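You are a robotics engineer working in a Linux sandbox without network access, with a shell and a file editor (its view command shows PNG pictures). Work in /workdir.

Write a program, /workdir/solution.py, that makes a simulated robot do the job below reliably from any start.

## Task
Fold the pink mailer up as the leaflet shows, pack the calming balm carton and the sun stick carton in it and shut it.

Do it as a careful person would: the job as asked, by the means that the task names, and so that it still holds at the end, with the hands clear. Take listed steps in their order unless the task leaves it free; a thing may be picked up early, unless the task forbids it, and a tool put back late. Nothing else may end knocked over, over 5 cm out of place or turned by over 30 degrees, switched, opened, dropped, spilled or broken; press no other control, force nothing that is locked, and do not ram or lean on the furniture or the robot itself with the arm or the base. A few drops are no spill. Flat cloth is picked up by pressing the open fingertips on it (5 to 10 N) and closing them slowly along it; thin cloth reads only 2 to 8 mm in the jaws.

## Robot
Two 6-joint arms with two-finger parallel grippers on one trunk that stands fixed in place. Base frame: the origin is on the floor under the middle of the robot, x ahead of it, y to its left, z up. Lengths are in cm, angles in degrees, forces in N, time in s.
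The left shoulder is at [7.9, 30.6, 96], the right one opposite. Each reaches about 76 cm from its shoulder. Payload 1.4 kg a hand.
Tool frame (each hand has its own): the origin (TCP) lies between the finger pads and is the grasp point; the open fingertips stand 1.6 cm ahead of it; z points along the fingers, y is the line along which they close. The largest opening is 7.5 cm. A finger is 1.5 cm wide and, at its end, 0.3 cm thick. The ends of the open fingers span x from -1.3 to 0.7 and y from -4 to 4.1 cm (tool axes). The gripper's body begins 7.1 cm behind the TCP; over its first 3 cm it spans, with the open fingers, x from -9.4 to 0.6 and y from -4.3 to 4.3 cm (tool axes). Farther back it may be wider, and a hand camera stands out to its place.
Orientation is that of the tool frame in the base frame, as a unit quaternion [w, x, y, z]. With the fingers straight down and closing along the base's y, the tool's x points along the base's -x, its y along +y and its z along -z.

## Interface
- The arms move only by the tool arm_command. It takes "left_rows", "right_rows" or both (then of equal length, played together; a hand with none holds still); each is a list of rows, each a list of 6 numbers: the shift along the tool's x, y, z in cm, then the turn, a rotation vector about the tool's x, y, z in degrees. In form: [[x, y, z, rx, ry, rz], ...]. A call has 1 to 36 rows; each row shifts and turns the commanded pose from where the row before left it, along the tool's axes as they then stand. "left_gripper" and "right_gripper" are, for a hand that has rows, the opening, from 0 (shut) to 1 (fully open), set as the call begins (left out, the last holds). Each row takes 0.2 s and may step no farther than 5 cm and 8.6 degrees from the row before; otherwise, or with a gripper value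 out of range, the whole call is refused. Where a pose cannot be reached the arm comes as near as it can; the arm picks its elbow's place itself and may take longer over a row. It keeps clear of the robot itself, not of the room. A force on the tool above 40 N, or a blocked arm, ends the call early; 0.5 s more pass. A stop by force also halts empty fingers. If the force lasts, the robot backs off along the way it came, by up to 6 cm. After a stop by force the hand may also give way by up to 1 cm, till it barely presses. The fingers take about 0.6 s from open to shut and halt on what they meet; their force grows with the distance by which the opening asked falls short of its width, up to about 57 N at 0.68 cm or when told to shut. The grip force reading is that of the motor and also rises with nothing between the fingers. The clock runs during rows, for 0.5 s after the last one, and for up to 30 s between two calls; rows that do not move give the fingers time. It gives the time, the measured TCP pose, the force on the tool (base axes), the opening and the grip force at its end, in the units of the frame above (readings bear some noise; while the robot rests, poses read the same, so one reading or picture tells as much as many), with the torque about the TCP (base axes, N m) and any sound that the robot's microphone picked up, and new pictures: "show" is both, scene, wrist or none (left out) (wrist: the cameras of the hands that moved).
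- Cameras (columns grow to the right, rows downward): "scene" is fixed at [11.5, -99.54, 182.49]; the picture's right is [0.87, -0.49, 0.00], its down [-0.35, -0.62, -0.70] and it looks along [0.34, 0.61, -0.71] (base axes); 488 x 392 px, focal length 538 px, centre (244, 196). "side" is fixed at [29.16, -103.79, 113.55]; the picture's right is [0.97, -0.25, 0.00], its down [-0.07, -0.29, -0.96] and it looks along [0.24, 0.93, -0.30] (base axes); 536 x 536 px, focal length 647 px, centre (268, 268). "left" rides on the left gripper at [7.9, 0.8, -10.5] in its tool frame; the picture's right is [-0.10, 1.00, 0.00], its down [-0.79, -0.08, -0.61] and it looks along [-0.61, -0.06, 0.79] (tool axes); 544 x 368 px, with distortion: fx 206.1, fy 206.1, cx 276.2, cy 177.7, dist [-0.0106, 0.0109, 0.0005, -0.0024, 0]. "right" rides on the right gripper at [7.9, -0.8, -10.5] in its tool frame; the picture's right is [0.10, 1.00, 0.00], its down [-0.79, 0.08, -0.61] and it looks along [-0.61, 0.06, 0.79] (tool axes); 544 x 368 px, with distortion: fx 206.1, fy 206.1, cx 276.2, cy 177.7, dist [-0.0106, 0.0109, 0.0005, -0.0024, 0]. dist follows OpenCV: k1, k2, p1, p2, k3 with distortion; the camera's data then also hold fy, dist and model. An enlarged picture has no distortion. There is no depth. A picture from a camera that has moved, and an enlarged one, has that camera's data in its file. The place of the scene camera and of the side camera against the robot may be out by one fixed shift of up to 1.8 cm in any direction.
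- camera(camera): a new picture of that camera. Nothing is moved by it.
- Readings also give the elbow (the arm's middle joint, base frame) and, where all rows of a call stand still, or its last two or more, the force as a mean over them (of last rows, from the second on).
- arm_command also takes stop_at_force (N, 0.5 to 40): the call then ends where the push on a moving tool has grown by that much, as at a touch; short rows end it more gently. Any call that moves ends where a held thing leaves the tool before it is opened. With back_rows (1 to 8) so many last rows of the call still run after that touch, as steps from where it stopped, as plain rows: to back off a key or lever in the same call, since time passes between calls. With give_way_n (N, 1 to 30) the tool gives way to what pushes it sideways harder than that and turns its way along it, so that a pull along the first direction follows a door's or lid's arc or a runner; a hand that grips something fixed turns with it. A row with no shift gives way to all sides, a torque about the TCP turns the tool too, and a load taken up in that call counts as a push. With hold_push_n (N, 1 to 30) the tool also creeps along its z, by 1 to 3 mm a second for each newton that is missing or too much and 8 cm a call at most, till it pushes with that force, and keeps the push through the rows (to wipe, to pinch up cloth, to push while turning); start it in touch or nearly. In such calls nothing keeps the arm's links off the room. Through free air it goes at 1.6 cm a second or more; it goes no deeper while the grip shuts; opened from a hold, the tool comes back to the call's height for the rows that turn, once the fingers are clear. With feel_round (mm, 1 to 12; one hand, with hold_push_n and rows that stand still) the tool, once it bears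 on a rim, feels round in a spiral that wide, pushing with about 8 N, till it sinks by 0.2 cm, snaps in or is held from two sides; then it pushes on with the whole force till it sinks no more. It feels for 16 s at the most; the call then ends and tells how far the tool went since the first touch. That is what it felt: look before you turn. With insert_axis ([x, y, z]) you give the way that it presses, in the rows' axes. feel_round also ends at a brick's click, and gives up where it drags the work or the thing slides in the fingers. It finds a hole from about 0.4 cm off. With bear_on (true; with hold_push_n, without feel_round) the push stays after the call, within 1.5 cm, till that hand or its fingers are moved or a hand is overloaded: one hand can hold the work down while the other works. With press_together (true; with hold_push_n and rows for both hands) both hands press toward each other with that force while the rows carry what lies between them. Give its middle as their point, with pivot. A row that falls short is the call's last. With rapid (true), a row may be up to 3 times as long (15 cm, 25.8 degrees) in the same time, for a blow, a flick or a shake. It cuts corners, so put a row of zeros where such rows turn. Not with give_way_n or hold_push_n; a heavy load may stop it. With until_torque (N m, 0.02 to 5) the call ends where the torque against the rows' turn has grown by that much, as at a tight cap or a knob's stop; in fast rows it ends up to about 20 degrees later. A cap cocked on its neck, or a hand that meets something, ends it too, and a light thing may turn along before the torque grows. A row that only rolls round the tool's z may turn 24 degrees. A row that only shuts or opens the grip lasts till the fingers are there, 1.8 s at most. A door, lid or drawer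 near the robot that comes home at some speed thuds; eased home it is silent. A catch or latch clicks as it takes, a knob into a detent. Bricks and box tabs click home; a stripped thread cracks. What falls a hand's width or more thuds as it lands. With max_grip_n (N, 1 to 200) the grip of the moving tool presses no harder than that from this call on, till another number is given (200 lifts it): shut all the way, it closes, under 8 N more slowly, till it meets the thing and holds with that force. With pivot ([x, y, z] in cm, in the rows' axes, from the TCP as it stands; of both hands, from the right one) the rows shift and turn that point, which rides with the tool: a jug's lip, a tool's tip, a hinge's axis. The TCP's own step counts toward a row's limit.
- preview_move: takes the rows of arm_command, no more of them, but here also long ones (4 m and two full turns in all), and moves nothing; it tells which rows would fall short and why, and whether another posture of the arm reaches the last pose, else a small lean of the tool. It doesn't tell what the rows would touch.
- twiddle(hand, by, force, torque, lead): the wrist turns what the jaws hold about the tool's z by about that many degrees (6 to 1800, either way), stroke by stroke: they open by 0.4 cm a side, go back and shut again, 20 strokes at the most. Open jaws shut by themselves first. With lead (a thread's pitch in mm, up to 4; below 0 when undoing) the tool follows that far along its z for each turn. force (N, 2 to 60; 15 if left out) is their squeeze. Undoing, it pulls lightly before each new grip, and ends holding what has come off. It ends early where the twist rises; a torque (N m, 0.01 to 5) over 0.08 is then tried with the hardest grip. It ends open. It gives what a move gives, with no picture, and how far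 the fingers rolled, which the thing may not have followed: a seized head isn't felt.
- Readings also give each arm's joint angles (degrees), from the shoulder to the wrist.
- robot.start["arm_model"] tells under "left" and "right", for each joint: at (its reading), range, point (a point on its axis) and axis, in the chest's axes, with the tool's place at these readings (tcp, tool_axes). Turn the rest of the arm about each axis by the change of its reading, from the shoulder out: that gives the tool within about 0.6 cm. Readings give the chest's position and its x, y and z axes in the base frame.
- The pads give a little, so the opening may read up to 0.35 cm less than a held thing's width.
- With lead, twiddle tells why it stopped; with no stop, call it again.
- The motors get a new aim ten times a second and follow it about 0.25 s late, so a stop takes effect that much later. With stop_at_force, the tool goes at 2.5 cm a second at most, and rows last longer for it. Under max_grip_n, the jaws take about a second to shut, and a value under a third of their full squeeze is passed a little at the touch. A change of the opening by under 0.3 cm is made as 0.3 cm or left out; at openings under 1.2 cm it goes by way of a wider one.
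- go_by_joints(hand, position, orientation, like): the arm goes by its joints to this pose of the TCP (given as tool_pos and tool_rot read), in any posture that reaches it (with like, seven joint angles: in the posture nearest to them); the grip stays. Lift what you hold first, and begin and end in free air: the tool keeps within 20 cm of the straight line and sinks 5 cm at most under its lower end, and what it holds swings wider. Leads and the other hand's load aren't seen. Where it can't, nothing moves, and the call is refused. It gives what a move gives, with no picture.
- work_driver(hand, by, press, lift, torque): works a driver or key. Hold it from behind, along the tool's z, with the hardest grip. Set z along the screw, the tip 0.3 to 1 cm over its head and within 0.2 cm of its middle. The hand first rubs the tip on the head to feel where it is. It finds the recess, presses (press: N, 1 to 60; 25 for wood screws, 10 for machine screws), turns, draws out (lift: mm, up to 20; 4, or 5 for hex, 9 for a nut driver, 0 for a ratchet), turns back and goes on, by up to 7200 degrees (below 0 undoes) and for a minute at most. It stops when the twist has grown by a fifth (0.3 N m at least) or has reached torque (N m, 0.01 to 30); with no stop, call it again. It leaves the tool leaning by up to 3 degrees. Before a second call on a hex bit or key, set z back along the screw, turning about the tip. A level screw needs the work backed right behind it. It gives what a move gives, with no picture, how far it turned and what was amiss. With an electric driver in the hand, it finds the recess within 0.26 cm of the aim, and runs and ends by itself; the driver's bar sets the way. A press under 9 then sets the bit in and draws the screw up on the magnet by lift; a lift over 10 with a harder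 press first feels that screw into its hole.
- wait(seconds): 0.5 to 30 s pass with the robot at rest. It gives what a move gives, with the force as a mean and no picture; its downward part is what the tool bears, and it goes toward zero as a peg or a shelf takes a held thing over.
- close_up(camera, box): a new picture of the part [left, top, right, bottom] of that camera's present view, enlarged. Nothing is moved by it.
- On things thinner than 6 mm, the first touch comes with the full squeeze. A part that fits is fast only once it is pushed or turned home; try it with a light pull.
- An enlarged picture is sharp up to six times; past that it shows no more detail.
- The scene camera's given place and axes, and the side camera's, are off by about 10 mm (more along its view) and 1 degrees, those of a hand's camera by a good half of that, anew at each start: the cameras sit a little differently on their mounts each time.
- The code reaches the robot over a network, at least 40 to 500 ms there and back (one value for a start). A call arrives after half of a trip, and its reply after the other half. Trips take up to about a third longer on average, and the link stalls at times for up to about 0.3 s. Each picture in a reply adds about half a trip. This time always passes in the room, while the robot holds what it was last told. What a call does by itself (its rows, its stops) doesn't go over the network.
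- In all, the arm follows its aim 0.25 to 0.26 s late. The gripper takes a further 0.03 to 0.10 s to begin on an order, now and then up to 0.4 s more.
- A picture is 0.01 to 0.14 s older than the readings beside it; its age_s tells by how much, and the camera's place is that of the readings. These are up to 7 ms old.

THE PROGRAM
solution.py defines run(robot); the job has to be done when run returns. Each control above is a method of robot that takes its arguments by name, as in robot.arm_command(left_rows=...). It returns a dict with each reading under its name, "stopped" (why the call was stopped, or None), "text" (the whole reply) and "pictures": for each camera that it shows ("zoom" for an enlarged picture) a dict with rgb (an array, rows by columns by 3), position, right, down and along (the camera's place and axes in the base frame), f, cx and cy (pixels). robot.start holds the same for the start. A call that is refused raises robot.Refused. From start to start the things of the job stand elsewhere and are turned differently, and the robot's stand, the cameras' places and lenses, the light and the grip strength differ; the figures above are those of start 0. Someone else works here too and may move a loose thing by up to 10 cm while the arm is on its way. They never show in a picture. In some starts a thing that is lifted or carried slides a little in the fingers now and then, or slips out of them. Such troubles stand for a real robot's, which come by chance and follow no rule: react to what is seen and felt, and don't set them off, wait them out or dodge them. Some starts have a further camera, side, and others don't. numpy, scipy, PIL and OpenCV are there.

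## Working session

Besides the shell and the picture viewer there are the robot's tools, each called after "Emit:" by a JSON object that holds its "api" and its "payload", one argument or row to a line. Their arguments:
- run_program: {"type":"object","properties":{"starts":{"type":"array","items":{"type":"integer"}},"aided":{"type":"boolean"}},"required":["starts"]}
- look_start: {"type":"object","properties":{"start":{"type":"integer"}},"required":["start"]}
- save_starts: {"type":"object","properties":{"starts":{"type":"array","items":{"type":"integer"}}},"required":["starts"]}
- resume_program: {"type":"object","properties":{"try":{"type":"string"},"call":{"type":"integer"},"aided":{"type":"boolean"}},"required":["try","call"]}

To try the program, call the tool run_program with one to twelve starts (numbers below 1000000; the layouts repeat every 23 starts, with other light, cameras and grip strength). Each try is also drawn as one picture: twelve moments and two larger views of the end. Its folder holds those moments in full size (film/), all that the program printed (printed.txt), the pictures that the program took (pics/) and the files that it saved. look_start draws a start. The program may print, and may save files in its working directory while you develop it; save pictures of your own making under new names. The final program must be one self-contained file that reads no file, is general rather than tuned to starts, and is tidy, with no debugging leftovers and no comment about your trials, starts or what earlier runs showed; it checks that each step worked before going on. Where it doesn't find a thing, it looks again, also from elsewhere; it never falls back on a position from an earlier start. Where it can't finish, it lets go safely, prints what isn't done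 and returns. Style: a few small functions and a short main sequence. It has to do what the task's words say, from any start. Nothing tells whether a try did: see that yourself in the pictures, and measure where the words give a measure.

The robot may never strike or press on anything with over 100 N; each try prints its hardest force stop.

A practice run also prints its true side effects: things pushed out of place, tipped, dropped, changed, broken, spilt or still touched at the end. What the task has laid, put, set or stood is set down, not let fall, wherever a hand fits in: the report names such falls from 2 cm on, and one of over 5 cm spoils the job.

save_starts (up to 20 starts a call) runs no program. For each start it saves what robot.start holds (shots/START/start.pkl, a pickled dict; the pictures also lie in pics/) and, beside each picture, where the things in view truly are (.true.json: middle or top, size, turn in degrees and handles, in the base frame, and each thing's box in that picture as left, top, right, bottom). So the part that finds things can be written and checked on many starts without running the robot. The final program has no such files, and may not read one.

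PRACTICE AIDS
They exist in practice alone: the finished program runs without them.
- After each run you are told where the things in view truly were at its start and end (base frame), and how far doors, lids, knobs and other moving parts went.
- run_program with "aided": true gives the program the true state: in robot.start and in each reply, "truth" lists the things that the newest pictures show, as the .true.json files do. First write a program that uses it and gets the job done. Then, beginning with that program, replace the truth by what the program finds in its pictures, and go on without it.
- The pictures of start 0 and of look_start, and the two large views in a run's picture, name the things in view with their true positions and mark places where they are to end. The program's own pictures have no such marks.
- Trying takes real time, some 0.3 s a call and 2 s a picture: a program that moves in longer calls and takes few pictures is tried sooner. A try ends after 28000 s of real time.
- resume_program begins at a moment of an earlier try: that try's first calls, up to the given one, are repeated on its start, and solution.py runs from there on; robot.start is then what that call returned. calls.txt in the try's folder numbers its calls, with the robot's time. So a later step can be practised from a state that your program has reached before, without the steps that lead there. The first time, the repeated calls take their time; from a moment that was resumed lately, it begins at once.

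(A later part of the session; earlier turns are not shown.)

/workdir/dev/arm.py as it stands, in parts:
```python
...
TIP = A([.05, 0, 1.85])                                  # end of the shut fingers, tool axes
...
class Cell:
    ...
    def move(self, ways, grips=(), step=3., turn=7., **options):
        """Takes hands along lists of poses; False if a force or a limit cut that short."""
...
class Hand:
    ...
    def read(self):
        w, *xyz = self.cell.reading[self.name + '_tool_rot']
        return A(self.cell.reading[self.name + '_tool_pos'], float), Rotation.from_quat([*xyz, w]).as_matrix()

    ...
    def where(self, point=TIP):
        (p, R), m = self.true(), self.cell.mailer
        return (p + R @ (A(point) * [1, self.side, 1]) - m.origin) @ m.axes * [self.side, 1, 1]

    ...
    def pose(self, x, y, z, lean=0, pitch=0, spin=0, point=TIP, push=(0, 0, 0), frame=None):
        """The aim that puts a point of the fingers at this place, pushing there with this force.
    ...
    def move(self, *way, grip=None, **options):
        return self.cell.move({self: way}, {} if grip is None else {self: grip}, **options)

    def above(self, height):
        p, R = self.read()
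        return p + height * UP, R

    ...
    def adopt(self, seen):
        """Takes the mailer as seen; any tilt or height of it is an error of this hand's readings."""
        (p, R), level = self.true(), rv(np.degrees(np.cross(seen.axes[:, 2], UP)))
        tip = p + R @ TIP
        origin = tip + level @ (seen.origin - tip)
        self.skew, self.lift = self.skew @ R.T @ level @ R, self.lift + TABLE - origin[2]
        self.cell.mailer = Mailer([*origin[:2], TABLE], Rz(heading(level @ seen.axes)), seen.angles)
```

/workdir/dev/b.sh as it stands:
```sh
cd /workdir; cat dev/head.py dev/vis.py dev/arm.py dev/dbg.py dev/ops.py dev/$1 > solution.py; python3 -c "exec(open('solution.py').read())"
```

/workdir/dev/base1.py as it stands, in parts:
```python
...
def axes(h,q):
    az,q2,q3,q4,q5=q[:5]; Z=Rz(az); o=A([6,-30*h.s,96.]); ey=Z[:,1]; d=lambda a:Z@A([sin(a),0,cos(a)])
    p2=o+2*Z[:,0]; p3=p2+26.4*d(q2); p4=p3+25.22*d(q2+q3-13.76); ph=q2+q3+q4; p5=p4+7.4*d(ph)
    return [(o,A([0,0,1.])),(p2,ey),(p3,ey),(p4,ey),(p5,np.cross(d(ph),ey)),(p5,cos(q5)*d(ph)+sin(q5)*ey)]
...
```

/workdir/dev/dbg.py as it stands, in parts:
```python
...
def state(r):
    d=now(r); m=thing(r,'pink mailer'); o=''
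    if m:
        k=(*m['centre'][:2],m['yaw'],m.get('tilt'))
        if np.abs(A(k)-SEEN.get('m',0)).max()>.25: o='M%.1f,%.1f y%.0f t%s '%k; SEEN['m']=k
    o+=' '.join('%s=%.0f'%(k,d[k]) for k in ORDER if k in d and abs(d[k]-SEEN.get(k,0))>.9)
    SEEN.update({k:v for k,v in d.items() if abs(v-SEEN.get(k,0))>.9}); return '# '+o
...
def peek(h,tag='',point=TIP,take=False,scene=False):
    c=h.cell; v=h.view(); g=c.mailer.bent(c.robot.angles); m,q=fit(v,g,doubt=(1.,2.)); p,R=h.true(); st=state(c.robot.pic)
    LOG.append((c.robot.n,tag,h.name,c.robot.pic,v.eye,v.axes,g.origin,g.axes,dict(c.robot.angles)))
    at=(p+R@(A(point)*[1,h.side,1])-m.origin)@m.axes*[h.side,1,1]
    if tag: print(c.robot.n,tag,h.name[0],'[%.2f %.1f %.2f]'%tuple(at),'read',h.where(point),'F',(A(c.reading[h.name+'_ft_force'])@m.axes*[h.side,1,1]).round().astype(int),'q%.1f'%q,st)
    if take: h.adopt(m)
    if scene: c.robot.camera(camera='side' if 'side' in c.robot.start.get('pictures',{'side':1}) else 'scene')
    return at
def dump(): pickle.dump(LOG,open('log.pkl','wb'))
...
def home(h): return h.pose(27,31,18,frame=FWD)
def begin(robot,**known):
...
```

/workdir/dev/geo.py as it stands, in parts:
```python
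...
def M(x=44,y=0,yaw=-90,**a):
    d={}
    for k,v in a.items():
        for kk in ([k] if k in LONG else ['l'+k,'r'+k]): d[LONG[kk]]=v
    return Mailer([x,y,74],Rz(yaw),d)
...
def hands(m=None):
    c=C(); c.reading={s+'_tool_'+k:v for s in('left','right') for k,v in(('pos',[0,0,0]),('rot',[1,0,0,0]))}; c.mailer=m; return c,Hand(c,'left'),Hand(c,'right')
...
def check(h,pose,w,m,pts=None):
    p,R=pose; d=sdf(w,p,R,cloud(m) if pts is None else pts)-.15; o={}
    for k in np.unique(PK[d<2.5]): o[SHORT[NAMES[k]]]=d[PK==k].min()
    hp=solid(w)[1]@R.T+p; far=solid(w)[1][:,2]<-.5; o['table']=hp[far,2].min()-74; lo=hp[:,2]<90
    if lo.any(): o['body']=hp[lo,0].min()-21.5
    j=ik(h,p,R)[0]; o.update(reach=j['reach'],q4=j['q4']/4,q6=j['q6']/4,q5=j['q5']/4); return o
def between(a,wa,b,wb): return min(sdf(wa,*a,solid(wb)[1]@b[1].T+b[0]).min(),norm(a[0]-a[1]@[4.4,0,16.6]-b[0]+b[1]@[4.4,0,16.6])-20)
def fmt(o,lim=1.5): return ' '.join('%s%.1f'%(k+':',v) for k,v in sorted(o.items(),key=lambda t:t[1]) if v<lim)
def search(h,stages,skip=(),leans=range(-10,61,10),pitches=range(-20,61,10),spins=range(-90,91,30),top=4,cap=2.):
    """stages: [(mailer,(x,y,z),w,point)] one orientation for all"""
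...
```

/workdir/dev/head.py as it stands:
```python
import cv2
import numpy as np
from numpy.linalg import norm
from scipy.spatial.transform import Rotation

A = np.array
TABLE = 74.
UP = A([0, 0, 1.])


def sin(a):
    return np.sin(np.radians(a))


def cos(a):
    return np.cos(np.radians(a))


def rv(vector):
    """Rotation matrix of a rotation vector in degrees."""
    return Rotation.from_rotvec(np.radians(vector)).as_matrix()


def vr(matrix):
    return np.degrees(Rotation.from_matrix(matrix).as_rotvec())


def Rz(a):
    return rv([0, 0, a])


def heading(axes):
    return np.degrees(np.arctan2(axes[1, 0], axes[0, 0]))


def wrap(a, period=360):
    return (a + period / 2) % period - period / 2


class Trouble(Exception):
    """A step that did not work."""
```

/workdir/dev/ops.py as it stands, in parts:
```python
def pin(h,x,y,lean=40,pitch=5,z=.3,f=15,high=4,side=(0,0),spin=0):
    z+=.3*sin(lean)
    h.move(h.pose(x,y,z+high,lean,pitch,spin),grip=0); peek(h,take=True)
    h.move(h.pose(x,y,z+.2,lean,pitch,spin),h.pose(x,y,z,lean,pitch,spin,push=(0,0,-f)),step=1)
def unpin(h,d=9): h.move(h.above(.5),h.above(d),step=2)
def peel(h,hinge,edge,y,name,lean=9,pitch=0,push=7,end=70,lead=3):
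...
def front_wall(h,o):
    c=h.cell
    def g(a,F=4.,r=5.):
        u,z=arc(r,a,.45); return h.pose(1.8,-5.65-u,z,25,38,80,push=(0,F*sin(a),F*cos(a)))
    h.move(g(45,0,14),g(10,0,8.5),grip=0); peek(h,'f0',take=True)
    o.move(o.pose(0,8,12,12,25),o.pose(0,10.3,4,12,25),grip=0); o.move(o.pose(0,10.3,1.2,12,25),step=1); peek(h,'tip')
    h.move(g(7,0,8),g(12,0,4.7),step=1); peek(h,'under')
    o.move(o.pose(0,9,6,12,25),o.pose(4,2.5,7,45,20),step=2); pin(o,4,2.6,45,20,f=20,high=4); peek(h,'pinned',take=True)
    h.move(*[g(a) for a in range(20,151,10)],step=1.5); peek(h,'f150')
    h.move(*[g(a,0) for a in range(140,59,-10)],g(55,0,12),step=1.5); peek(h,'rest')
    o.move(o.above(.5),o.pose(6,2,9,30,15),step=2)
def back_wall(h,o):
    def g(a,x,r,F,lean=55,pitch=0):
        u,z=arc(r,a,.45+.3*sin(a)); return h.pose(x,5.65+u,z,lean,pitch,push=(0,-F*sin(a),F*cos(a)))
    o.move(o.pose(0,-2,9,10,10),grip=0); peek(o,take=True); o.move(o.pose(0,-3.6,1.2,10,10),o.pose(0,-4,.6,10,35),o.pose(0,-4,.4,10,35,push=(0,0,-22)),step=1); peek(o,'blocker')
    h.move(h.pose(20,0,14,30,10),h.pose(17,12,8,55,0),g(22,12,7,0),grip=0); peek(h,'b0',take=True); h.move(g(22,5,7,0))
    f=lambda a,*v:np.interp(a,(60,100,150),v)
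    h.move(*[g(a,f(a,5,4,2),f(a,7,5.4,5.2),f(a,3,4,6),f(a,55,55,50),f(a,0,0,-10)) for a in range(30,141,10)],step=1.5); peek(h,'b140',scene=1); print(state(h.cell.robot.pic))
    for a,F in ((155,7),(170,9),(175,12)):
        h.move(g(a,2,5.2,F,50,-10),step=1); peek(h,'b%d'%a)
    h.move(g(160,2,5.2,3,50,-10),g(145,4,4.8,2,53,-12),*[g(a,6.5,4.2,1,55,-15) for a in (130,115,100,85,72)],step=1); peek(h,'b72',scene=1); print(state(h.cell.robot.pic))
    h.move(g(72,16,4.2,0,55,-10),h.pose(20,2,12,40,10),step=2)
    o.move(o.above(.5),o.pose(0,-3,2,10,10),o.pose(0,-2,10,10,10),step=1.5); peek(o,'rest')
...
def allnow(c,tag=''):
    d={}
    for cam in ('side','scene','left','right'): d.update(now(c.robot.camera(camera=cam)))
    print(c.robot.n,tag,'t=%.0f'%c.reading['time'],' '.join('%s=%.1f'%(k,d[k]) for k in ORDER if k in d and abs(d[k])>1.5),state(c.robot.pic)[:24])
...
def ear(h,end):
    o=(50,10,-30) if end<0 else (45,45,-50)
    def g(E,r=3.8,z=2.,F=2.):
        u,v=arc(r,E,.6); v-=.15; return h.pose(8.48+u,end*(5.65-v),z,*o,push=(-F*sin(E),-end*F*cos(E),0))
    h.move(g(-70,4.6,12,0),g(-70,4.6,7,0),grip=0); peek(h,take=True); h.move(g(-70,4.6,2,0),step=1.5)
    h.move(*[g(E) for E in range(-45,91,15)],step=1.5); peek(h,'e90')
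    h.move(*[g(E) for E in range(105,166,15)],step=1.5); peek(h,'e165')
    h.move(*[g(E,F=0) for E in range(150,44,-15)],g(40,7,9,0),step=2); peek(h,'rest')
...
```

View /workdir/m0.png

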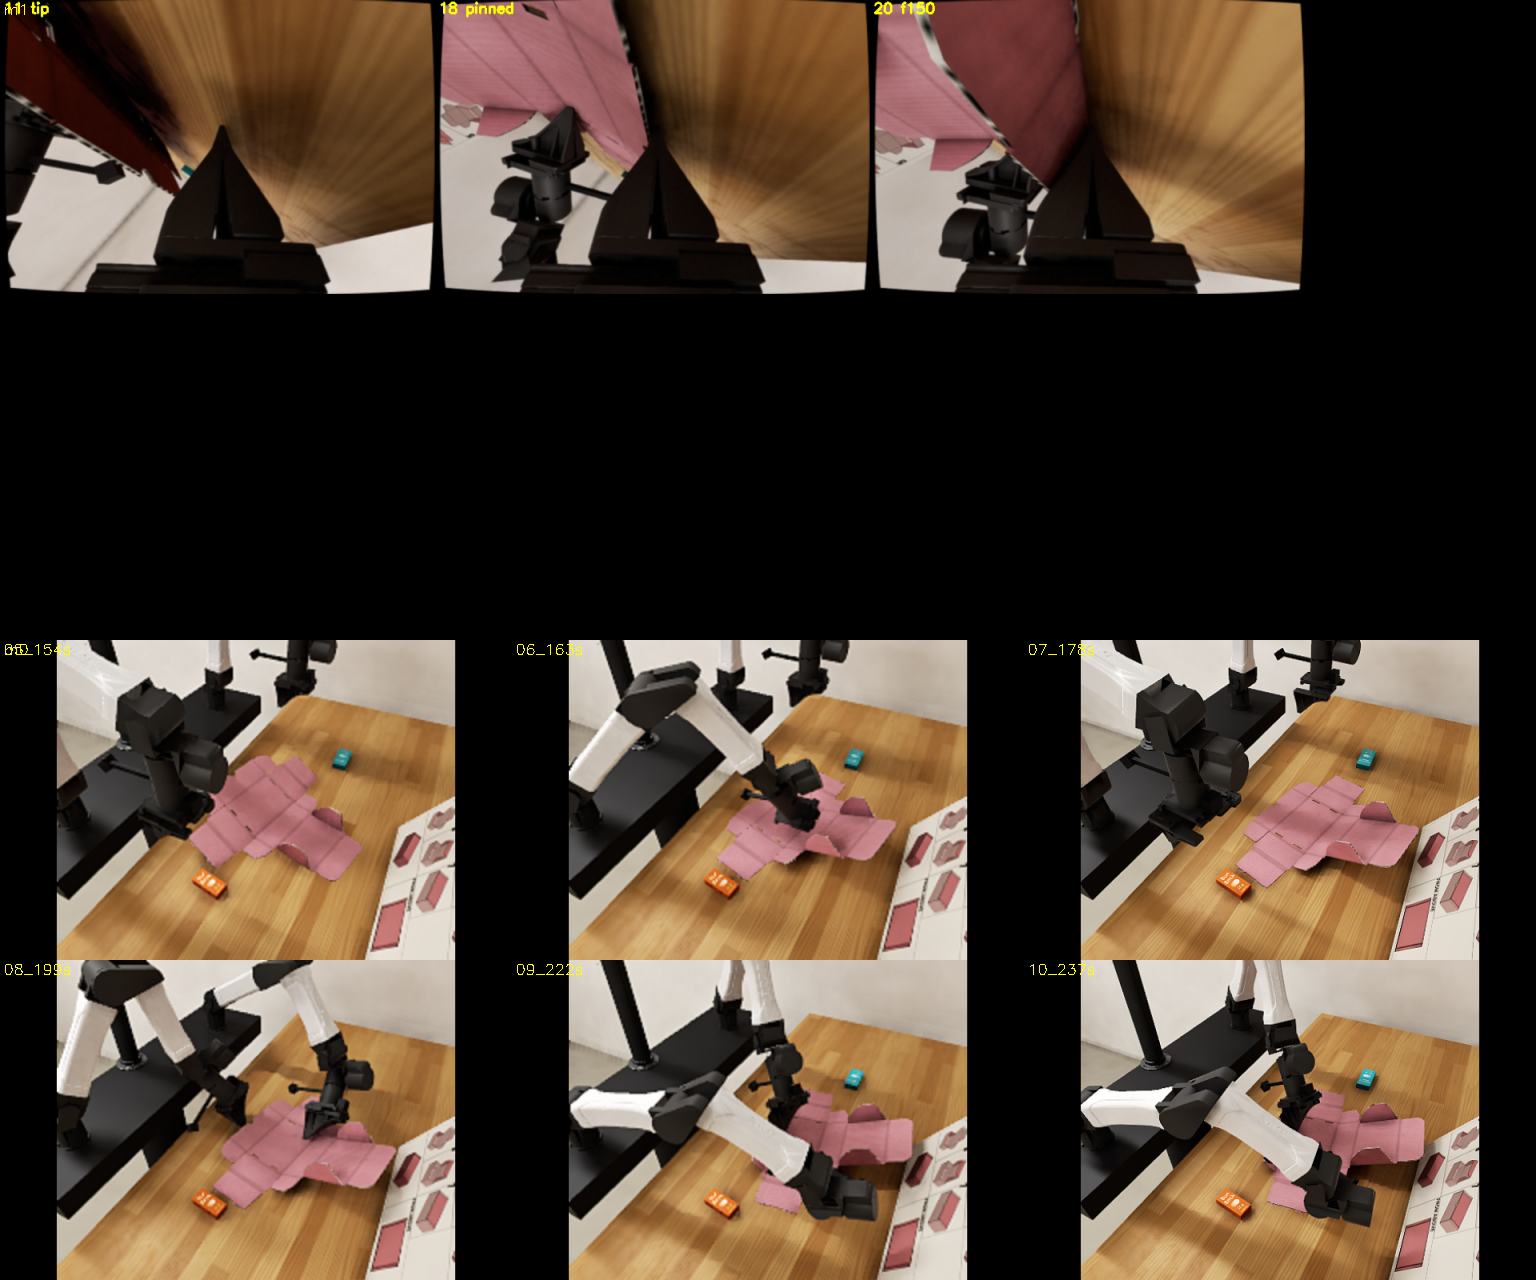

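```bash
cd /workdir; cat >> dev/geo.py <<'E'
def arc(r,a,t=.45): return r*cos(a)+t*sin(a),.15+r*sin(a)-t*cos(a)
def sweep(h,pose,w,ms,tag='',lim=2):
    o={}
    for m in ms:
        for k,v in check(h,pose,w,m).items(): o[k]=min(o.get(k,9),v)
    print(tag,fmt(o,lim))
E
cat > dev/g5.py <<'E'
exec(open('/workdir/dev/geo.py').read())
c,L,R=hands(M())
ms=[M(F=F,B=26,G=88) for F in range(0,151,10)]
sweep(L,L.pose(4,2.6,.5,45,20),0,ms,'used')
for xy in ((4,2.6),(2,3),(0,3)):
    print(xy); search(L,[(m,(*xy,.5),0,TIP) for m in ms[::2]],{'base':3,'lO':3},leans=range(30,56,5),pitches=range(-10,31,10),spins=(-30,0,30),top=3)
def g(a,r=5.):
    u,z=arc(r,a,.45); return R.pose(1.8,-5.65-u,z,25,38,80)
for o in ((2,3,.5,40,0,0),(2,3,.5,40,10,-30),(2,3,.5,35,0,0)):
    sweep(L,L.pose(*o),0,ms,o); print([round(between(L.pose(*o),0,g(a),0),1) for a in (20,90,150)])
E
time python3 dev/g5.py
```

```text
used lFE:-0.5 base:0.0 F:1.0
(4, 2.6)
    (30, 10, 30) base:0.0 F:1.5 lFE:1.7 lG:1.9
    (30, 10, -30) base:0.2 F:1.3 lFE:1.4 lG:2.0
    (35, 10, -30) base:0.2 lFE:1.2 F:1.3 lBE:1.6 B:1.9
(2, 3)
    (30, 0, 30) base:0.2 lG:1.1 B:1.7 lFE:1.9
    (30, 10, 30) base:0.0 lFE:0.8 F:1.9 B:1.9
    (30, 20, -30) base:0.2 F:0.7 lFE:0.7 B:1.9
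(0, 3)
    (30, -10, 30) base:0.2 reach:1.4 lG:1.4 B:1.5 L:2.0
    (30, 0, 30) base:0.2 lFE:1.3 B:1.7
    (30, 10, -30) base:0.2 lG:0.8 F:1.6 B:1.7
(2, 3, 0.5, 40, 0, 0) lG:-1.0 base:0.2 L:1.1 B:1.2 lBE:1.4 lFE:1.9
[np.float64(5.0), np.float64(5.0), np.float64(5.0)]
(2, 3, 0.5, 40, 10, -30) base:0.0 lG:0.6 lBE:0.7 lFE:0.8 F:1.2 B:1.5
[np.float64(5.0), np.float64(3.9), np.float64(1.5)]
(2, 3, 0.5, 35, 0, 0) lG:-1.0 base:0.3 L:1.5 B:1.5 lBE:2.0
[np.float64(5.0), np.float64(5.0), np.float64(4.0)]
real	0m2.416s
user	0m2.272s
sys	0m0.316s
```

```bash
cd /workdir; cat > dev/g5.py <<'E'
exec(open('/workdir/dev/geo.py').read())
c,L,R=hands(M())
ms=[M(F=F,B=26,G=88) for F in range(0,151,10)]
def g(a,r=5.):
    u,z=arc(r,a,.45); return R.pose(1.8,-5.65-u,z,25,38,80)
for o in ((4,2.6,.5,30,10,-30),(5,2.6,.5,35,15,-30),(6,2.6,.5,35,20,-30),(4,2.6,.5,30,15,30),(4,2.6,.5,30,10,0)):
    sweep(L,L.pose(*o),0,ms,o); print(A([between(L.pose(*o),0,g(a),0) for a in (20,90,150)]))
for a in (20,60,100,140,150): sweep(R,g(a),0,[M(F=a-5,B=26,G=88)],a)
print('lid back')
st=dict(F=80,B=85,L=-40,G=88)
def ear(E,end,z,r=3.8,t=.6):
    u,v=r*cos(E)+t*sin(E),r*sin(E)-t*cos(E); return (8.48+u,end*(5.65-v),z)
search(R,[(M(**st,rBE=E),ear(E,1,2.),0,TIP) for E in (-30,30,60,90,120,150,160)],{'rBE':1.6,'base':2,'rO':2,'B':.3},top=5)
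hp=L.pose(2.5,-5.65,4.2,47,0,90,point=(0,0,0))
for E in (-70,-45): sweep(R,R.pose(*ear(E,1,2,4.6),45,45,-50),0,[M(**st,rBE=-35)],E)
for z in (7,12): sweep(R,R.pose(*ear(-70,1,z,4.6),45,45,-50),0,[M(**st,rBE=-35)],z)
for E in (-70,-45): sweep(R,R.pose(*ear(E,-1,2,4.6),50,10,-30),0,[M(**st,rBE=85,rFE=-10)],E)
E
time python3 dev/g5.py
```

```text
(4, 2.6, 0.5, 30, 10, -30) base:0.2 F:1.0 lFE:1.4 lG:2.0
[5.  3.1 1.2]
(5, 2.6, 0.5, 35, 15, -30) base:0.2 F:0.6 lFE:0.8 lO:1.9
[5.  4.9 3.2]
(6, 2.6, 0.5, 35, 20, -30) base:0.2 lFE:0.6 F:0.7 lO:1.4
[5.  5.  4.4]
(4, 2.6, 0.5, 30, 15, 30) base:0.0 F:1.0 lFE:1.1
[5.  5.  2.1]
(4, 2.6, 0.5, 30, 10, 0) base:0.2 lG:1.2 F:1.6
[5. 5. 5.]
20 body:-2.0 F:-0.3
60 F:-0.5
100 F:-0.3
140 F:-0.0
150 F:-0.0
lid back
    (30, 30, -60) rBE:-0.5 B:1.0 base:1.6 rO:1.6 rFE:1.6 rG:1.9
    (40, 40, -60) rBE:-0.5 B:1.0 rFE:1.3 rO:1.5 base:1.5
    (30, 20, -90) rBE:-0.5 rG:1.1 rO:1.5 base:1.5 B:1.5
    (50, 50, -60) rBE:-0.5 B:0.8 rI:1.1 rW:1.3 rO:1.3 rFE:1.4 base:1.5 table:1.5
    (40, 40, -30) rBE:-0.5 B:0.7 rG:1.2 L:1.3 base:1.4 rO:1.4 rFE:1.4
-70 rBE:-0.9 rFE:1.6
-45 rBE:-0.5
7 rBE:1.6
12 rG:1.3 L:1.9
-70 rFE:-0.6 body:1.0
-45 rFE:-0.0 body:1.8
real	0m2.586s
user	0m2.495s
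sys	0m0.263s
```

```bash
cd /workdir; python3 - <<'E'
s=open('dev/ops.py').read()
s=s.replace("z,25,38,80,push","z,22,36,85,push")
s=s.replace("o.pose(4,2.5,7,45,20),step=2); pin(o,4,2.6,45,20,f=20,high=4)","o.pose(4,2.5,7,30,10),step=2); pin(o,4,2.6,30,10,f=20,high=4)")
s=s.replace("o.move(o.above(.5),o.pose(6,2,9,30,15),step=2)","o.move(o.above(.5),o.pose(6,2,9,30,15),step=2); h.move(h.pose(14,-13,14,25,25,45),h.pose(22,0,14,30,10))")
s=s.replace("h.move(g(-70,4.6,12,0),g(-70,4.6,7,0),grip=0); peek(h,take=True); h.move(g(-70,4.6,2,0),step=1.5)","r=6.4 if end>0 else 4.8; h.move(h.pose(17,end*8,10,*o),g(-60,r+2,7,0),grip=0); peek(h,take=True); h.move(g(-72,r,2,0),step=1.5)")
open('dev/ops.py','w').write(s)
s=open('dev/dbg.py').read()
s=s.replace("if take: h.adopt(m)","if take and q>.55 and m.axes[2,2]>.99: h.adopt(m)\n    elif take: print(c.robot.n,'not adopted q%.2f'%q)")
open('dev/dbg.py','w').write(s)
E
cat > dev/e20.py <<'E'
def run(robot):
    c,L,R=begin(robot,B=26,lG=86,rG=89)
    front_wall(R,L); print('resume',c.robot.n); back_wall(R,L)
    c.move({x:[x.above(4),home(x)] for x in c.hands}); allnow(c); print('resume',c.robot.n)
    dump()
E
sh dev/b.sh e20.py
```

```text
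(no output)
```

Emit:
{"api": "resume_program", "payload": {
  "try": "036_start21",
  "call": 116,
  "aided": true
}}

```text
start 21: the program ran to its end; ended at 251 s after 51 calls; force stops 1, the hardest at 44 N; side effects: none; picture: runs/038_start21/film.png
truly, at the start (base frame, cm): pink mailer middle [33.1, 8.2, 74.1], turned -102.0 degrees; calming balm carton middle [50.4, 34.7, 74.9], turned -177.0 degrees; pink mailer inside top [33.5, 8.1, 74.3], turned -102.0 degrees; sun stick carton middle [37.8, -24.7, 74.9], turned 82.0 degrees; pink mailer right wall top middle [29.8, -7.0, 74.1], turned to 0.0 degrees (shut 90.0, open 0.0); pink mailer right outer wall middle [30.6, -3.6, 74.1], turned to -0.0 degrees (shut 90.0, open 0.0); pink mailer right inner wall middle [29.1, -10.3, 74.1], turned to 0.0 degrees (shut 90.0, open 0.0); pink mailer right front ear middle [22.3, -0.7, 74.1], turned to -0.0 degrees (shut 90.0, open 0.0); pink mailer right back ear middle [39.2, -4.4, 74.1], turned to 0.0 degrees (shut 90.0, open 0.0); pink mailer front wall middle [24.6, 10.0, 74.1], turned to 0.0 degrees (shut 90.0, open 0.0); pink mailer back wall middle [41.7, 6.3, 74.1], turned to -0.0 degrees (shut 90.0, open 0.0); pink mailer right lid wing middle [48.1, -5.4, 74.1], turned to 0.0 degrees (shut 90.0, open 0.0); pink mailer lid middle [50.2, 4.4, 74.1], turned to -0.0 degrees (shut 90.0, open 0.0); pink mailer left front ear middle [27.0, 20.8, 74.1], turned to -0.0 degrees (shut 90.0, open 0.0); pink mailer left outer wall middle [35.7, 19.9, 74.1], turned to -0.0 degrees (shut 90.0, open 0.0); pink mailer left back ear middle [43.9, 17.1, 74.1], turned to 0.0 degrees (shut 90.0, open 0.0)
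truly, at the end (base frame, cm): pink mailer middle [39.7, 4.6, 74.1], turned -119.0 degrees; calming balm carton middle [50.4, 34.7, 74.9], turned -177.0 degrees; pink mailer inside top [40.1, 4.4, 74.3], turned -119.0 degrees; sun stick carton middle [37.8, -24.7, 74.9], turned 82.0 degrees; pink mailer left front ear middle [38.8, 17.6, 76.8], turned to -1.3 degrees (shut 90.0, open 0.0); pink mailer right inner wall middle [30.6, -12.0, 74.2], turned to 0.0 degrees (shut 90.0, open 0.0); pink mailer front wall middle [33.5, 8.0, 76.9], turned to 62.4 degrees (shut 90.0, open 0.0); pink mailer right wall top middle [32.2, -9.0, 74.2], turned to -0.0 degrees (shut 90.0, open 0.0); pink mailer left wall top middle [47.2, 18.1, 74.2], turned to 0.0 degrees (shut 90.0, open 0.0); pink mailer left inner wall middle [48.9, 21.1, 74.2], turned to 0.0 degrees (shut 90.0, open 0.0); pink mailer left outer wall middle [45.5, 15.1, 74.2], turned to 0.0 degrees (shut 90.0, open 0.0); pink mailer right lid wing middle [48.2, -9.0, 82.9], turned to 88.8 degrees (shut 90.0, open 0.0); pink mailer right back ear middle [41.5, -9.0, 75.9], turned to 0.0 degrees (shut 90.0, open 0.0); pink mailer right outer wall middle [33.9, -5.9, 74.2], turned to 0.0 degrees (shut 90.0, open 0.0); pink mailer right front ear middle [28.2, -1.6, 76.8], turned to -1.2 degrees (shut 90.0, open 0.0); pink mailer left back ear middle [52.1, 10.3, 75.9], turned to 0.0 degrees (shut 90.0, open 0.0)
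truly, parts that move: pink mailer right wall top turns from 90 (shut) to 0 (open) degrees: 0 at the start, 0 to 0 on the way, -0 at the end; pink mailer right outer wall turns from 90 (shut) to 0 (open) degrees: -0 at the start, -0 to -0 on the way, 0 at the end; pink mailer right inner wall turns from 90 (shut) to 0 (open) degrees: 0 at the start, 0 to 0 on the way, 0 at the end; pink mailer right front ear turns from 90 (shut) to 0 (open) degrees: -0 at the start, -1.4 to -0 on the way, -1.2 at the end; pink mailer right back ear turns from 90 (shut) to 0 (open) degrees: 0 at the start, 0 to 0 on the way, 0 at the end; pink mailer front wall turns from 90 (shut) to 0 (open) degrees: 0 at the start, 0 to 135 on the way, 62.4 at the end; pink mailer back wall turns from 90 (shut) to 0 (open) degrees: -0 at the start, -0 to 71.8 on the way, 35.3 at the end; pink mailer right lid wing turns from 90 (shut) to 0 (open) degrees: 0 at the start, 0 to 88.9 on the way, 88.8 at the end
left mount [-0.8 -0.3  1.3] skew [-2.   0.3  2. ] lift 0.33 q0.74
right mount [-0.  -0.3  1.8] skew [0.9 0.1 2.8] lift 0.15 q0.77
8 f0 r [2.79 -14.0 0.90] read [  2.  -14.3   1.4] F [0 0 2] q0.7 # M44.6,0.7 y-102 t0 B=28
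11 tip r [2.76 -13.9 1.16] read [  2.8 -13.9   0.9] F [-1  0 -1] q0.1 # M45.0,0.6 y-102 t23 lG=86 rG=89
13 under r [2.18 -10.7 1.01] read [  2.2 -10.7   0.8] F [ 1 -1  1] q0.1 # 
16 not adopted q0.20
18 pinned r [2.42 -11.0 0.57] read [  2.3 -11.2   0.4] F [ 0 -3 -2] q0.6 # M44.6,0.6 y-102 t0 F=14
20 f150 r [2.57 -3.8 2.39] read [ 2.6 -3.   2.4] F [ 2 -6  7] q0.7 # F=135 lFE=-1 rFE=-1
22 rest r [2.50 -13.6 9.13] read [  2.3 -13.1   9.4] F [-1  1 -1] q0.8 # F=70
resume 24
  !! 27 stopped in row 28 (left hand): the force on the tool passed its limit at 44 N (the readings are from []
28 blocker l [-0.32 -3.2 0.97] read [-0.2 -3.1  0.8] F [-1  0  0] q0.8 # F=62
30 b0 r [12.54 12.3 2.74] read [12.1 12.1  2.5] F [ 0 -2  0] q0.7 # 
33 b140 r [3.67 0.5 1.13] read [3.6 0.4 1.6] F [ 1  1 -1] q0.1 # M40.1,4.2 y-117 t0 B=71
# M40.0,4.2 y-118 t0 B=70
36 b155 r [3.59 -1.1 -0.14] read [ 3.8 -0.5  0.2] F [ 3 -1  6] q0.1 # M39.8,4.4 y-120 t0 B=67
38 b170 r [4.32 0.3 -0.40] read [ 3.8 -0.5  0. ] F [ 7  0 11] q0.1 # B=65
40 b175 r [4.27 0.3 -0.36] read [ 3.8 -0.6 -0. ] F [10 -1 16] q0.1 # M39.7,4.5 y-121 t0 B=63
42 b72 r [6.19 6.9 3.28] read [6.5 6.9 4.1] F [ 1 -4  1] q0.1 # M39.8,4.5 y-119 t0 B=37
# 
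46 rest l [0.20 -3.0 7.94] read [ 0.6 -2.9  7.9] F [0 0 0] q0.1 # B=35
51  t=249 F=62.4 rG=88.8 # 
resume 51
```

```bash
cd /workdir; python3 - <<'E'
s=open('dev/ops.py').read()
s=s.replace("""    h.move(h.pose(x,y,z+.2,lean,pitch,spin),h.pose(x,y,z,lean,pitch,spin,push=(0,0,-f)),step=1)
""","""    h.move(h.pose(x,y,z+.2,lean,pitch,spin),step=1); press(h,(x,y,z,lean,pitch,spin),f)
def press(h,at,f):
    push=0; felt=0
    for _ in range(4):
        push+=min(9,(f-felt)/1.3); h.move(h.pose(*at,push=(0,0,-push)),step=.7); felt=h.cell.reading[h.name+'_ft_force'][2]
        if felt>f-3: break
    print('press',round(push),round(felt))
""")
s=s.replace("o.pose(0,-4,.6,10,35),o.pose(0,-4,.4,10,35,push=(0,0,-22)),step=1); peek","o.pose(0,-4,.9,10,35),step=1); press(o,(0,-4,.7,10,35),24); peek")
s=s.replace("""    h.move(*[g(a) for a in range(20,151,10)],step=1.5); peek(h,'f150')
""","""    for a in range(40,141,20):
        h.move(g(a-10),g(a),step=1.5); p=peek(h,'f%d'%a); print('    r=%.1f'%np.hypot(p[1]+5.65,p[2]),A(h.pose(0,0,0)[0]*0+g(a)[0]-h.read()[0])@c.mailer.axes)
""")
open('dev/ops.py','w').write(s)
E
sh dev/b.sh e20.py
```

```text
(no output)
```

Emit:
{"api": "resume_program", "payload": {
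  "try": "036_start21",
  "call": 116,
  "aided": true
}}

```text
start 21: the program ran to its end; ended at 261 s after 65 calls; force stops 0; side effects: none; picture: runs/039_start21/film.png
truly, at the start (base frame, cm): pink mailer middle [33.1, 8.2, 74.1], turned -102.0 degrees; calming balm carton middle [50.4, 34.7, 74.9], turned -177.0 degrees; pink mailer inside top [33.5, 8.1, 74.3], turned -102.0 degrees; sun stick carton middle [37.8, -24.7, 74.9], turned 82.0 degrees; pink mailer right wall top middle [29.8, -7.0, 74.1], turned to 0.0 degrees (shut 90.0, open 0.0); pink mailer right outer wall middle [30.6, -3.6, 74.1], turned to -0.0 degrees (shut 90.0, open 0.0); pink mailer right inner wall middle [29.1, -10.3, 74.1], turned to 0.0 degrees (shut 90.0, open 0.0); pink mailer right front ear middle [22.3, -0.7, 74.1], turned to -0.0 degrees (shut 90.0, open 0.0); pink mailer right back ear middle [39.2, -4.4, 74.1], turned to 0.0 degrees (shut 90.0, open 0.0); pink mailer front wall middle [24.6, 10.0, 74.1], turned to 0.0 degrees (shut 90.0, open 0.0); pink mailer back wall middle [41.7, 6.3, 74.1], turned to -0.0 degrees (shut 90.0, open 0.0); pink mailer right lid wing middle [48.1, -5.4, 74.1], turned to 0.0 degrees (shut 90.0, open 0.0); pink mailer lid middle [50.2, 4.4, 74.1], turned to -0.0 degrees (shut 90.0, open 0.0); pink mailer left front ear middle [27.0, 20.8, 74.1], turned to -0.0 degrees (shut 90.0, open 0.0); pink mailer left outer wall middle [35.7, 19.9, 74.1], turned to -0.0 degrees (shut 90.0, open 0.0); pink mailer left back ear middle [43.9, 17.1, 74.1], turned to 0.0 degrees (shut 90.0, open 0.0)
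truly, at the end (base frame, cm): pink mailer middle [44.8, 0.5, 74.1], turned -102.0 degrees; calming balm carton middle [50.4, 34.7, 74.9], turned -177.0 degrees; pink mailer inside top [45.2, 0.4, 74.3], turned -102.0 degrees; sun stick carton middle [37.8, -24.7, 74.9], turned 82.0 degrees; pink mailer right inner wall middle [41.0, -18.0, 74.2], turned to -0.0 degrees (shut 90.0, open 0.0); pink mailer left front ear middle [40.1, 12.7, 76.8], turned to 0.0 degrees (shut 90.0, open 0.0); pink mailer right front ear middle [35.6, -8.8, 76.8], turned to 0.0 degrees (shut 90.0, open 0.0); pink mailer right wall top middle [41.7, -14.7, 74.2], turned to -0.0 degrees (shut 90.0, open 0.0); pink mailer left inner wall middle [48.7, 19.0, 74.2], turned to -0.0 degrees (shut 90.0, open 0.0); pink mailer right outer wall middle [42.4, -11.3, 74.2], turned to 0.4 degrees (shut 90.0, open 0.0); pink mailer left wall top middle [48.0, 15.6, 74.2], turned to -0.0 degrees (shut 90.0, open 0.0); pink mailer right lid wing middle [52.4, -9.0, 85.6], turned to 88.9 degrees (shut 90.0, open 0.0); pink mailer left outer wall middle [47.3, 12.2, 74.2], turned to 0.4 degrees (shut 90.0, open 0.0); pink mailer right back ear middle [49.5, -11.7, 76.8], turned to 0.9 degrees (shut 90.0, open 0.0); pink mailer front wall middle [37.8, 2.0, 76.9], turned to 60.1 degrees (shut 90.0, open 0.0); pink mailer left lid wing middle [55.6, 6.3, 85.6], turned to 85.7 degrees (shut 90.0, open 0.0)
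truly, parts that move: pink mailer right wall top turns from 90 (shut) to 0 (open) degrees: 0 at the start, 0 to 0 on the way, -0 at the end; pink mailer right outer wall turns from 90 (shut) to 0 (open) degrees: -0 at the start, -0 to 0.4 on the way, 0.4 at the end; pink mailer right inner wall turns from 90 (shut) to 0 (open) degrees: 0 at the start, 0 to 0 on the way, -0 at the end; pink mailer right front ear turns from 90 (shut) to 0 (open) degrees: -0 at the start, -0 to -0 on the way, 0 at the end; pink mailer right back ear turns from 90 (shut) to 0 (open) degrees: 0 at the start, 0 to 1.5 on the way, 0.9 at the end; pink mailer front wall turns from 90 (shut) to 0 (open) degrees: 0 at the start, 0 to 120.9 on the way, 60.1 at the end; pink mailer back wall turns from 90 (shut) to 0 (open) degrees: -0 at the start, -0 to 119.7 on the way, 61.4 at the end; pink mailer right lid wing turns from 90 (shut) to 0 (open) degrees: 0 at the start, 0 to 88.9 on the way, 88.9 at the end
left mount [-0.8 -0.3  1.3] skew [-2.   0.3  2. ] lift 0.33 q0.74
right mount [-0.  -0.3  1.8] skew [0.8 0.1 2.8] lift 0.15 q0.77
8 f0 r [2.79 -13.9 0.85] read [  2.  -14.3   1.4] F [ 0 -1  2] q0.7 # M44.6,0.7 y-102 t0 B=28
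11 tip r [2.76 -13.9 1.11] read [  2.8 -13.9   0.8] F [1 0 0] q0.1 # M45.0,0.6 y-102 t23 lG=86 rG=89
13 under r [2.21 -10.7 0.97] read [  2.3 -10.7   0.8] F [0 0 1] q0.1 # 
16 not adopted q0.20
press 17 21
20 pinned r [2.48 -10.9 0.59] read [  2.3 -11.1   0.4] F [ 0 -2 -2] q0.7 # M44.6,0.6 y-102 t0 F=14
22 f40 r [2.40 -10.5 2.23] read [  2.6 -10.2   2.3] F [ 2 -4 -3] q0.8 # F=29
    r=5.3 [-1.7  2.2  2.6]
24 f60 r [2.59 -9.4 3.58] read [ 2.7 -9.   3.7] F [ 2 -4 -2] q0.9 # F=45
    r=5.2 [-1.4  2.4  2.2]
26 f80 r [2.25 -7.7 4.31] read [ 2.5 -7.1  4.9] F [ 1 -3 -1] q0.9 # F=67
    r=4.8 [-0.8  2.   1.5]
28 f100 r [2.28 -6.3 4.36] read [ 2.5 -5.7  4.9] F [ 1 -4  0] q0.9 # F=83
    r=4.4 [-0.3  2.   0.9]
30 f120 r [2.61 -5.3 3.98] read [ 2.5 -4.3  4.2] F [ 0 -4  2] q0.8 # F=101
    r=4.0 [0.1 1.8 0.4]
32 f140 r [2.47 -4.4 2.70] read [ 2.6 -3.5  2.8] F [ 0 -5  2] q0.7 # F=121
    r=3.0 [ 0.4  1.6 -0.1]
34 rest r [1.90 -13.6 8.93] read [  2.2 -13.2   9.4] F [ 0  0 -1] q0.8 # F=62
resume 36
press 18 35
42 blocker l [0.61 -4.7 0.34] read [ 0.8 -4.8 -0.7] F [ 5 -9 35] q0.6 # F=60
44 b0 r [12.55 12.0 2.88] read [12.1 11.8  2.6] F [0 0 1] q0.7 # 
47 b140 r [3.94 3.9 4.27] read [3.2 4.2 4.2] F [3 5 6] q0.6 # M44.9,0.7 y-100 t0 B=119 L=-13
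# 
50 b155 r [3.32 4.4 3.57] read [2.5 4.5 3.5] F [3 7 7] q0.6 # L=-14
52 b170 r [3.13 5.6 2.07] read [2.4 5.6 2. ] F [0 7 7] q0.8 # B=114 L=-6
54 b175 r [3.45 6.4 0.25] read [2.7 6.3 0.1] F [ 0  8 10] q0.8 # B=110 L=-2 rBE=2
56 b72 r [6.49 7.0 4.08] read [6.4 7.2 4.3] F [ 1 -3  1] q0.7 # M44.8,0.6 y-101 t0 B=83
# 
60 rest l [0.33 -2.8 9.47] read [ 0.3 -2.1  9.5] F [ 1 -2 -2] q0.8 # M44.8,0.5 y-102 t0 B=61
65  t=260 F=60.1 lG=85.7 rG=88.9 # 
resume 65
```

```bash
cd /workdir
python3 - <<'E'
s=open('dev/ops.py').read()
a=s.index('def press('); b=s.index('def unpin')
s=s[:a]+'''def press(h,at,f):
    push=0; felt=0
    for _ in range(6):
        push+=np.clip((f-felt)/1.8,-6,6); h.move(h.pose(*at,push=(0,0,-push)),step=.7); felt=h.cell.reading[h.name+'_ft_force'][2]
        if abs(felt-f)<3.5: break
    print('press',round(push),round(felt))
def trace(h,way,tag='',limit=16,point=TIP,off=None,look=()):
    off=np.zeros(3) if off is None else off
    for i,(at,o,push) in enumerate(way):
        h.move(h.pose(*(A(at)+off),*o,point=point,push=push),step=1.2)
        f=A(h.cell.reading[h.name+'_ft_force'])@h.cell.mailer.axes*[h.side,1,1]; err=A(at)-h.where(point)+.15*A(push)
        if i in look or i-len(way) in look: peek(h,tag+str(i),point); print('     want',A(at),'off',off)
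        if norm(f)>limit: print('limit',i,f); break
        off=off+.7*err; off*=min(1,3/max(norm(off),1e-6))
    return off
'''+s[b:]
a=s.index("    for a in range(40,141,20):"); b=s.index("    h.move(*[g(a,0) for a in range(140")
s=s[:a]+"    trace(h,[((1.8,-5.65-arc(5.1,a)[0],arc(5.1,a)[1]),(22,36,85),(0,5.5*sin(a),5.5*cos(a))) for a in (25,40,55,70,85,100,115,128,138,142)],'f',11,look=(2,5,7,-1))\n"+s[b:]
a=s.index("    h.move(*[g(a,f(a,5,4,2)"); b=s.index("    h.move(g(160,2,5.2,3,50,-10)")
s=s[:a]+'''    def w(a):
        u,z=arc(f(a,6.8,5.6,5.6),a,.45+.3*sin(a)); F=f(a,3,5,8); return (f(a,5,4,2),5.65+u,z),(f(a,55,55,50),f(a,0,0,-10)),(0,-F*sin(a),F*cos(a))
    trace(h,[w(a) for a in (35,50,65,80,92,104,116,128,138,147,155,162,166)],'b',24,look=(3,6,8,9,10,11,12)); print(state(h.cell.robot.camera(camera='side')))
'''+s[b:]
s=s.replace("press(o,(0,-4,.7,10,35),24)","press(o,(0,-3.8,.7,10,35),22)")
open('dev/ops.py','w').write(s)
E
sh dev/b.sh e20.py
```

```text
(no output)
```

Emit:
{"api": "resume_program", "payload": {
  "try": "036_start21",
  "call": 116,
  "aided": true
}}

```text
start 21: the program ran to its end; ended at 272 s after 80 calls; force stops 0; side effects: none; picture: runs/040_start21/film.png
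truly, at the start (base frame, cm): pink mailer middle [33.1, 8.2, 74.1], turned -102.0 degrees; calming balm carton middle [50.4, 34.7, 74.9], turned -177.0 degrees; pink mailer inside top [33.5, 8.1, 74.3], turned -102.0 degrees; sun stick carton middle [37.8, -24.7, 74.9], turned 82.0 degrees; pink mailer right wall top middle [29.8, -7.0, 74.1], turned to 0.0 degrees (shut 90.0, open 0.0); pink mailer right outer wall middle [30.6, -3.6, 74.1], turned to -0.0 degrees (shut 90.0, open 0.0); pink mailer right inner wall middle [29.1, -10.3, 74.1], turned to 0.0 degrees (shut 90.0, open 0.0); pink mailer right front ear middle [22.3, -0.7, 74.1], turned to -0.0 degrees (shut 90.0, open 0.0); pink mailer right back ear middle [39.2, -4.4, 74.1], turned to 0.0 degrees (shut 90.0, open 0.0); pink mailer front wall middle [24.6, 10.0, 74.1], turned to 0.0 degrees (shut 90.0, open 0.0); pink mailer back wall middle [41.7, 6.3, 74.1], turned to -0.0 degrees (shut 90.0, open 0.0); pink mailer right lid wing middle [48.1, -5.4, 74.1], turned to 0.0 degrees (shut 90.0, open 0.0); pink mailer lid middle [50.2, 4.4, 74.1], turned to -0.0 degrees (shut 90.0, open 0.0); pink mailer left front ear middle [27.0, 20.8, 74.1], turned to -0.0 degrees (shut 90.0, open 0.0); pink mailer left outer wall middle [35.7, 19.9, 74.1], turned to -0.0 degrees (shut 90.0, open 0.0); pink mailer left back ear middle [43.9, 17.1, 74.1], turned to 0.0 degrees (shut 90.0, open 0.0)
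truly, at the end (base frame, cm): pink mailer middle [44.9, 0.8, 74.1], turned -100.0 degrees; calming balm carton middle [50.4, 34.7, 74.9], turned -177.0 degrees; pink mailer inside top [45.3, 0.7, 74.3], turned -100.0 degrees; sun stick carton middle [37.8, -24.7, 74.9], turned 82.0 degrees; pink mailer left front ear middle [39.6, 12.9, 76.7], turned to -1.0 degrees (shut 90.0, open 0.0); pink mailer right inner wall middle [41.7, -17.8, 74.2], turned to -0.0 degrees (shut 90.0, open 0.0); pink mailer right front ear middle [35.9, -8.8, 76.7], turned to -1.0 degrees (shut 90.0, open 0.0); pink mailer right wall top middle [42.3, -14.5, 74.2], turned to -0.0 degrees (shut 90.0, open 0.0); pink mailer left inner wall middle [48.1, 19.4, 74.2], turned to -0.0 degrees (shut 90.0, open 0.0); pink mailer left wall top middle [47.5, 16.1, 74.2], turned to -0.0 degrees (shut 90.0, open 0.0); pink mailer right outer wall middle [42.9, -11.0, 74.2], turned to 0.0 degrees (shut 90.0, open 0.0); pink mailer right lid wing middle [51.6, -8.2, 86.2], turned to 88.9 degrees (shut 90.0, open 0.0); pink mailer left outer wall middle [46.9, 12.6, 74.2], turned to 0.0 degrees (shut 90.0, open 0.0); pink mailer right back ear middle [49.3, -11.1, 77.1], turned to 1.2 degrees (shut 90.0, open 0.0); pink mailer front wall middle [37.8, 2.0, 76.8], turned to 59.2 degrees (shut 90.0, open 0.0); pink mailer left lid wing middle [54.3, 7.2, 86.2], turned to 85.7 degrees (shut 90.0, open 0.0)
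truly, parts that move: pink mailer right wall top turns from 90 (shut) to 0 (open) degrees: 0 at the start, 0 to 0 on the way, -0 at the end; pink mailer right outer wall turns from 90 (shut) to 0 (open) degrees: -0 at the start, -0 to 0.1 on the way, 0 at the end; pink mailer right inner wall turns from 90 (shut) to 0 (open) degrees: 0 at the start, 0 to 0 on the way, -0 at the end; pink mailer right front ear turns from 90 (shut) to 0 (open) degrees: -0 at the start, -7.3 to -0 on the way, -1 at the end; pink mailer right back ear turns from 90 (shut) to 0 (open) degrees: 0 at the start, -11 to 1.2 on the way, 1.2 at the end; pink mailer front wall turns from 90 (shut) to 0 (open) degrees: 0 at the start, 0 to 138.6 on the way, 59.2 at the end; pink mailer back wall turns from 90 (shut) to 0 (open) degrees: -0 at the start, -0 to 140.2 on the way, 76.9 at the end; pink mailer right lid wing turns from 90 (shut) to 0 (open) degrees: 0 at the start, 0 to 88.9 on the way, 88.9 at the end
left mount [-0.7 -0.3  1.3] skew [-2.   0.4  2.1] lift 0.41 q0.74
right mount [-0.  -0.4  1.9] skew [0.8 0.1 2.8] lift 0.19 q0.77
8 f0 r [2.90 -14.0 0.87] read [  2.1 -14.3   1.4] F [1 0 2] q0.7 # M44.6,0.7 y-102 t0 B=28
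11 tip r [2.88 -14.0 1.11] read [  2.9 -14.    0.9] F [1 0 0] q0.1 # M45.0,0.6 y-102 t23 lG=86 rG=89
13 under r [2.21 -10.7 1.07] read [  2.2 -10.7   0.9] F [1 0 0] q0.1 # 
16 not adopted q0.19
press 15 18
21 pinned r [2.59 -10.8 0.44] read [  2.4 -11.    0.3] F [ 0 -1  0] q0.7 # M44.7,0.6 y-102 t0 F=15
25 f2 r [2.12 -8.6 4.22] read [ 2.6 -8.1  4.5] F [ 1 -3 -4] q0.9 # M44.7,0.6 y-101 t0 F=56
     want [ 1.8 -8.9  4.1] off [-1.3 -0.1  0.9]
29 f5 r [0.86 -5.5 5.59] read [ 1.3 -4.6  5.8] F [ 0 -4  1] q0.9 # F=95
     want [ 1.8 -5.2  5.3] off [-1.4  0.   0.4]
32 f7 r [1.24 -2.9 4.33] read [ 1.5 -2.   4.5] F [ 0 -2  3] q0.8 # F=127
     want [ 1.8 -2.9  4.4] off [-0.8  0.  -0.6]
35 f9 r [1.41 -2.2 3.54] read [ 1.5 -1.4  3.6] F [ 1 -4  7] q0.7 # F=139 lFE=-7 rFE=-7
     want [ 1.8 -1.9  3.6] off [-0.4 -0.1 -1.5]
37 rest r [2.25 -13.7 9.18] read [  2.3 -13.1   9.5] F [-1  0 -1] q0.9 # F=75 lFE=-1 rFE=-1
resume 39
press 12 22
45 blocker l [0.19 -4.7 0.37] read [ 0.6 -4.5  0. ] F [ 3 -7 22] q0.8 # M44.6,0.6 y-102 t0 F=59
47 b0 r [12.73 12.1 2.69] read [12.2 11.9  2.4] F [ 0 -4  1] q0.7 # 
53 b3 r [3.41 6.2 6.42] read [3.4 6.  6.2] F [2 2 1] q0.2 # M44.9,0.9 y-99 t0 B=100 L=1
     want [4.5 7.5 6.1] off [-1.4 -0.4  0.7]
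57 b6 r [3.69 4.0 5.73] read [3.6 3.9 5.5] F [1 6 3] q0.3 # B=120 L=-12
     want [3.4 3.8 5.5] off [-0.   0.4  0.5]
60 b8 r [3.36 2.6 4.01] read [2.5 2.6 4.4] F [-1 10  5] q0.4 # B=134 L=-32
     want [2.5 1.9 4.4] off [-0.5 -0.9 -0. ]
62 b9 r [2.58 2.4 3.78] read [1.8 2.5 4. ] F [4 8 9] q0.2 # B=137 L=-37 lBE=-4 rBE=-4
     want [2.1 1.3 3.7] off [-0.5 -1.9 -0.6]
64 b10 r [2.48 2.1 3.78] read [1.6 2.3 3.6] F [ 3  7 12] q0.5 # B=139 L=-40 lBE=-8 rBE=-8
     want [2.  0.8 3. ] off [-0.3 -2.7 -1.2]
66 b11 r [2.43 2.2 3.62] read [1.5 2.6 3.5] F [ 3  5 12] q0.5 # L=-42 lBE=-10 rBE=-10
     want [2.  0.5 2.4] off [-0.  -2.6 -1.5]
68 b12 r [2.28 2.4 3.38] read [1.4 2.8 3.2] F [ 3  6 12] q0.7 # B=140 lBE=-11 rBE=-11
     want [2.  0.3 2. ] off [ 0.2 -2.4 -1.7]
# 
71 b72 r [6.99 6.4 4.17] read [6.4 7.1 4.4] F [-1 -2  1] q0.8 # B=92 L=-20 lBE=-1 rBE=-1
# 
75 rest l [-0.12 -3.3 9.38] read [ 0.1 -2.4  9.4] F [ 1 -3 -1] q0.8 # M44.9,0.8 y-100 t0 B=77 rBE=1
80  t=271 F=59.2 lG=85.7 rG=88.9 # 
resume 80
```

```bash
cd /workdir; python3 - <<'E'
s=open('dev/ops.py').read()
s=s.replace("h.where(point)+.15*A(push)","h.where(point)+.08*A(push)")
a=s.index("    def w(a):"); b=s.index("    h.move(g(160,2,5.2,3,50,-10)")
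s=s[:a]+'''    C=(.6,0,1.75)
    def w(a):
        u,z=arc(f(a,6.8,5.9,5.9),a,.2); F=f(a,3,5,7); return (f(a,5,4,2),5.65+u,z),(f(a,55,55,50),f(a,0,0,-12)),(0,-F*sin(a),F*cos(a))
    off=trace(h,[w(a) for a in (35,50,65,80,92,104,116,127,136)],'b',24,C,look=(6,8))
    for a,F in ((143,9),(150,11),(158,13),(164,15),(168,17),(170,19)):
        at,oo,_=w(a); h.move(h.pose(*(A(at)+off*[1,.5,0]),*oo,point=C,push=(0,-.35*F,-F)),step=1); p=peek(h,'p%d'%a,C)
        if p[2]<2.6 or h.cell.reading[h.name+'_ft_force'][2]>27: break
    print(state(h.cell.robot.camera(camera='side')))
'''+s[b:]
open('dev/ops.py','w').write(s)
E
cat > dev/e21.py <<'E'
def run(robot):
    c,L,R=begin(robot,F=75,B=28,lG=86,rG=89)
    back_wall(R,L)
    c.move({x:[x.above(4),home(x)] for x in c.hands}); allnow(c); print('resume',c.robot.n)
    dump()
E
sh dev/b.sh e21.py
```

```text
(no output)
```

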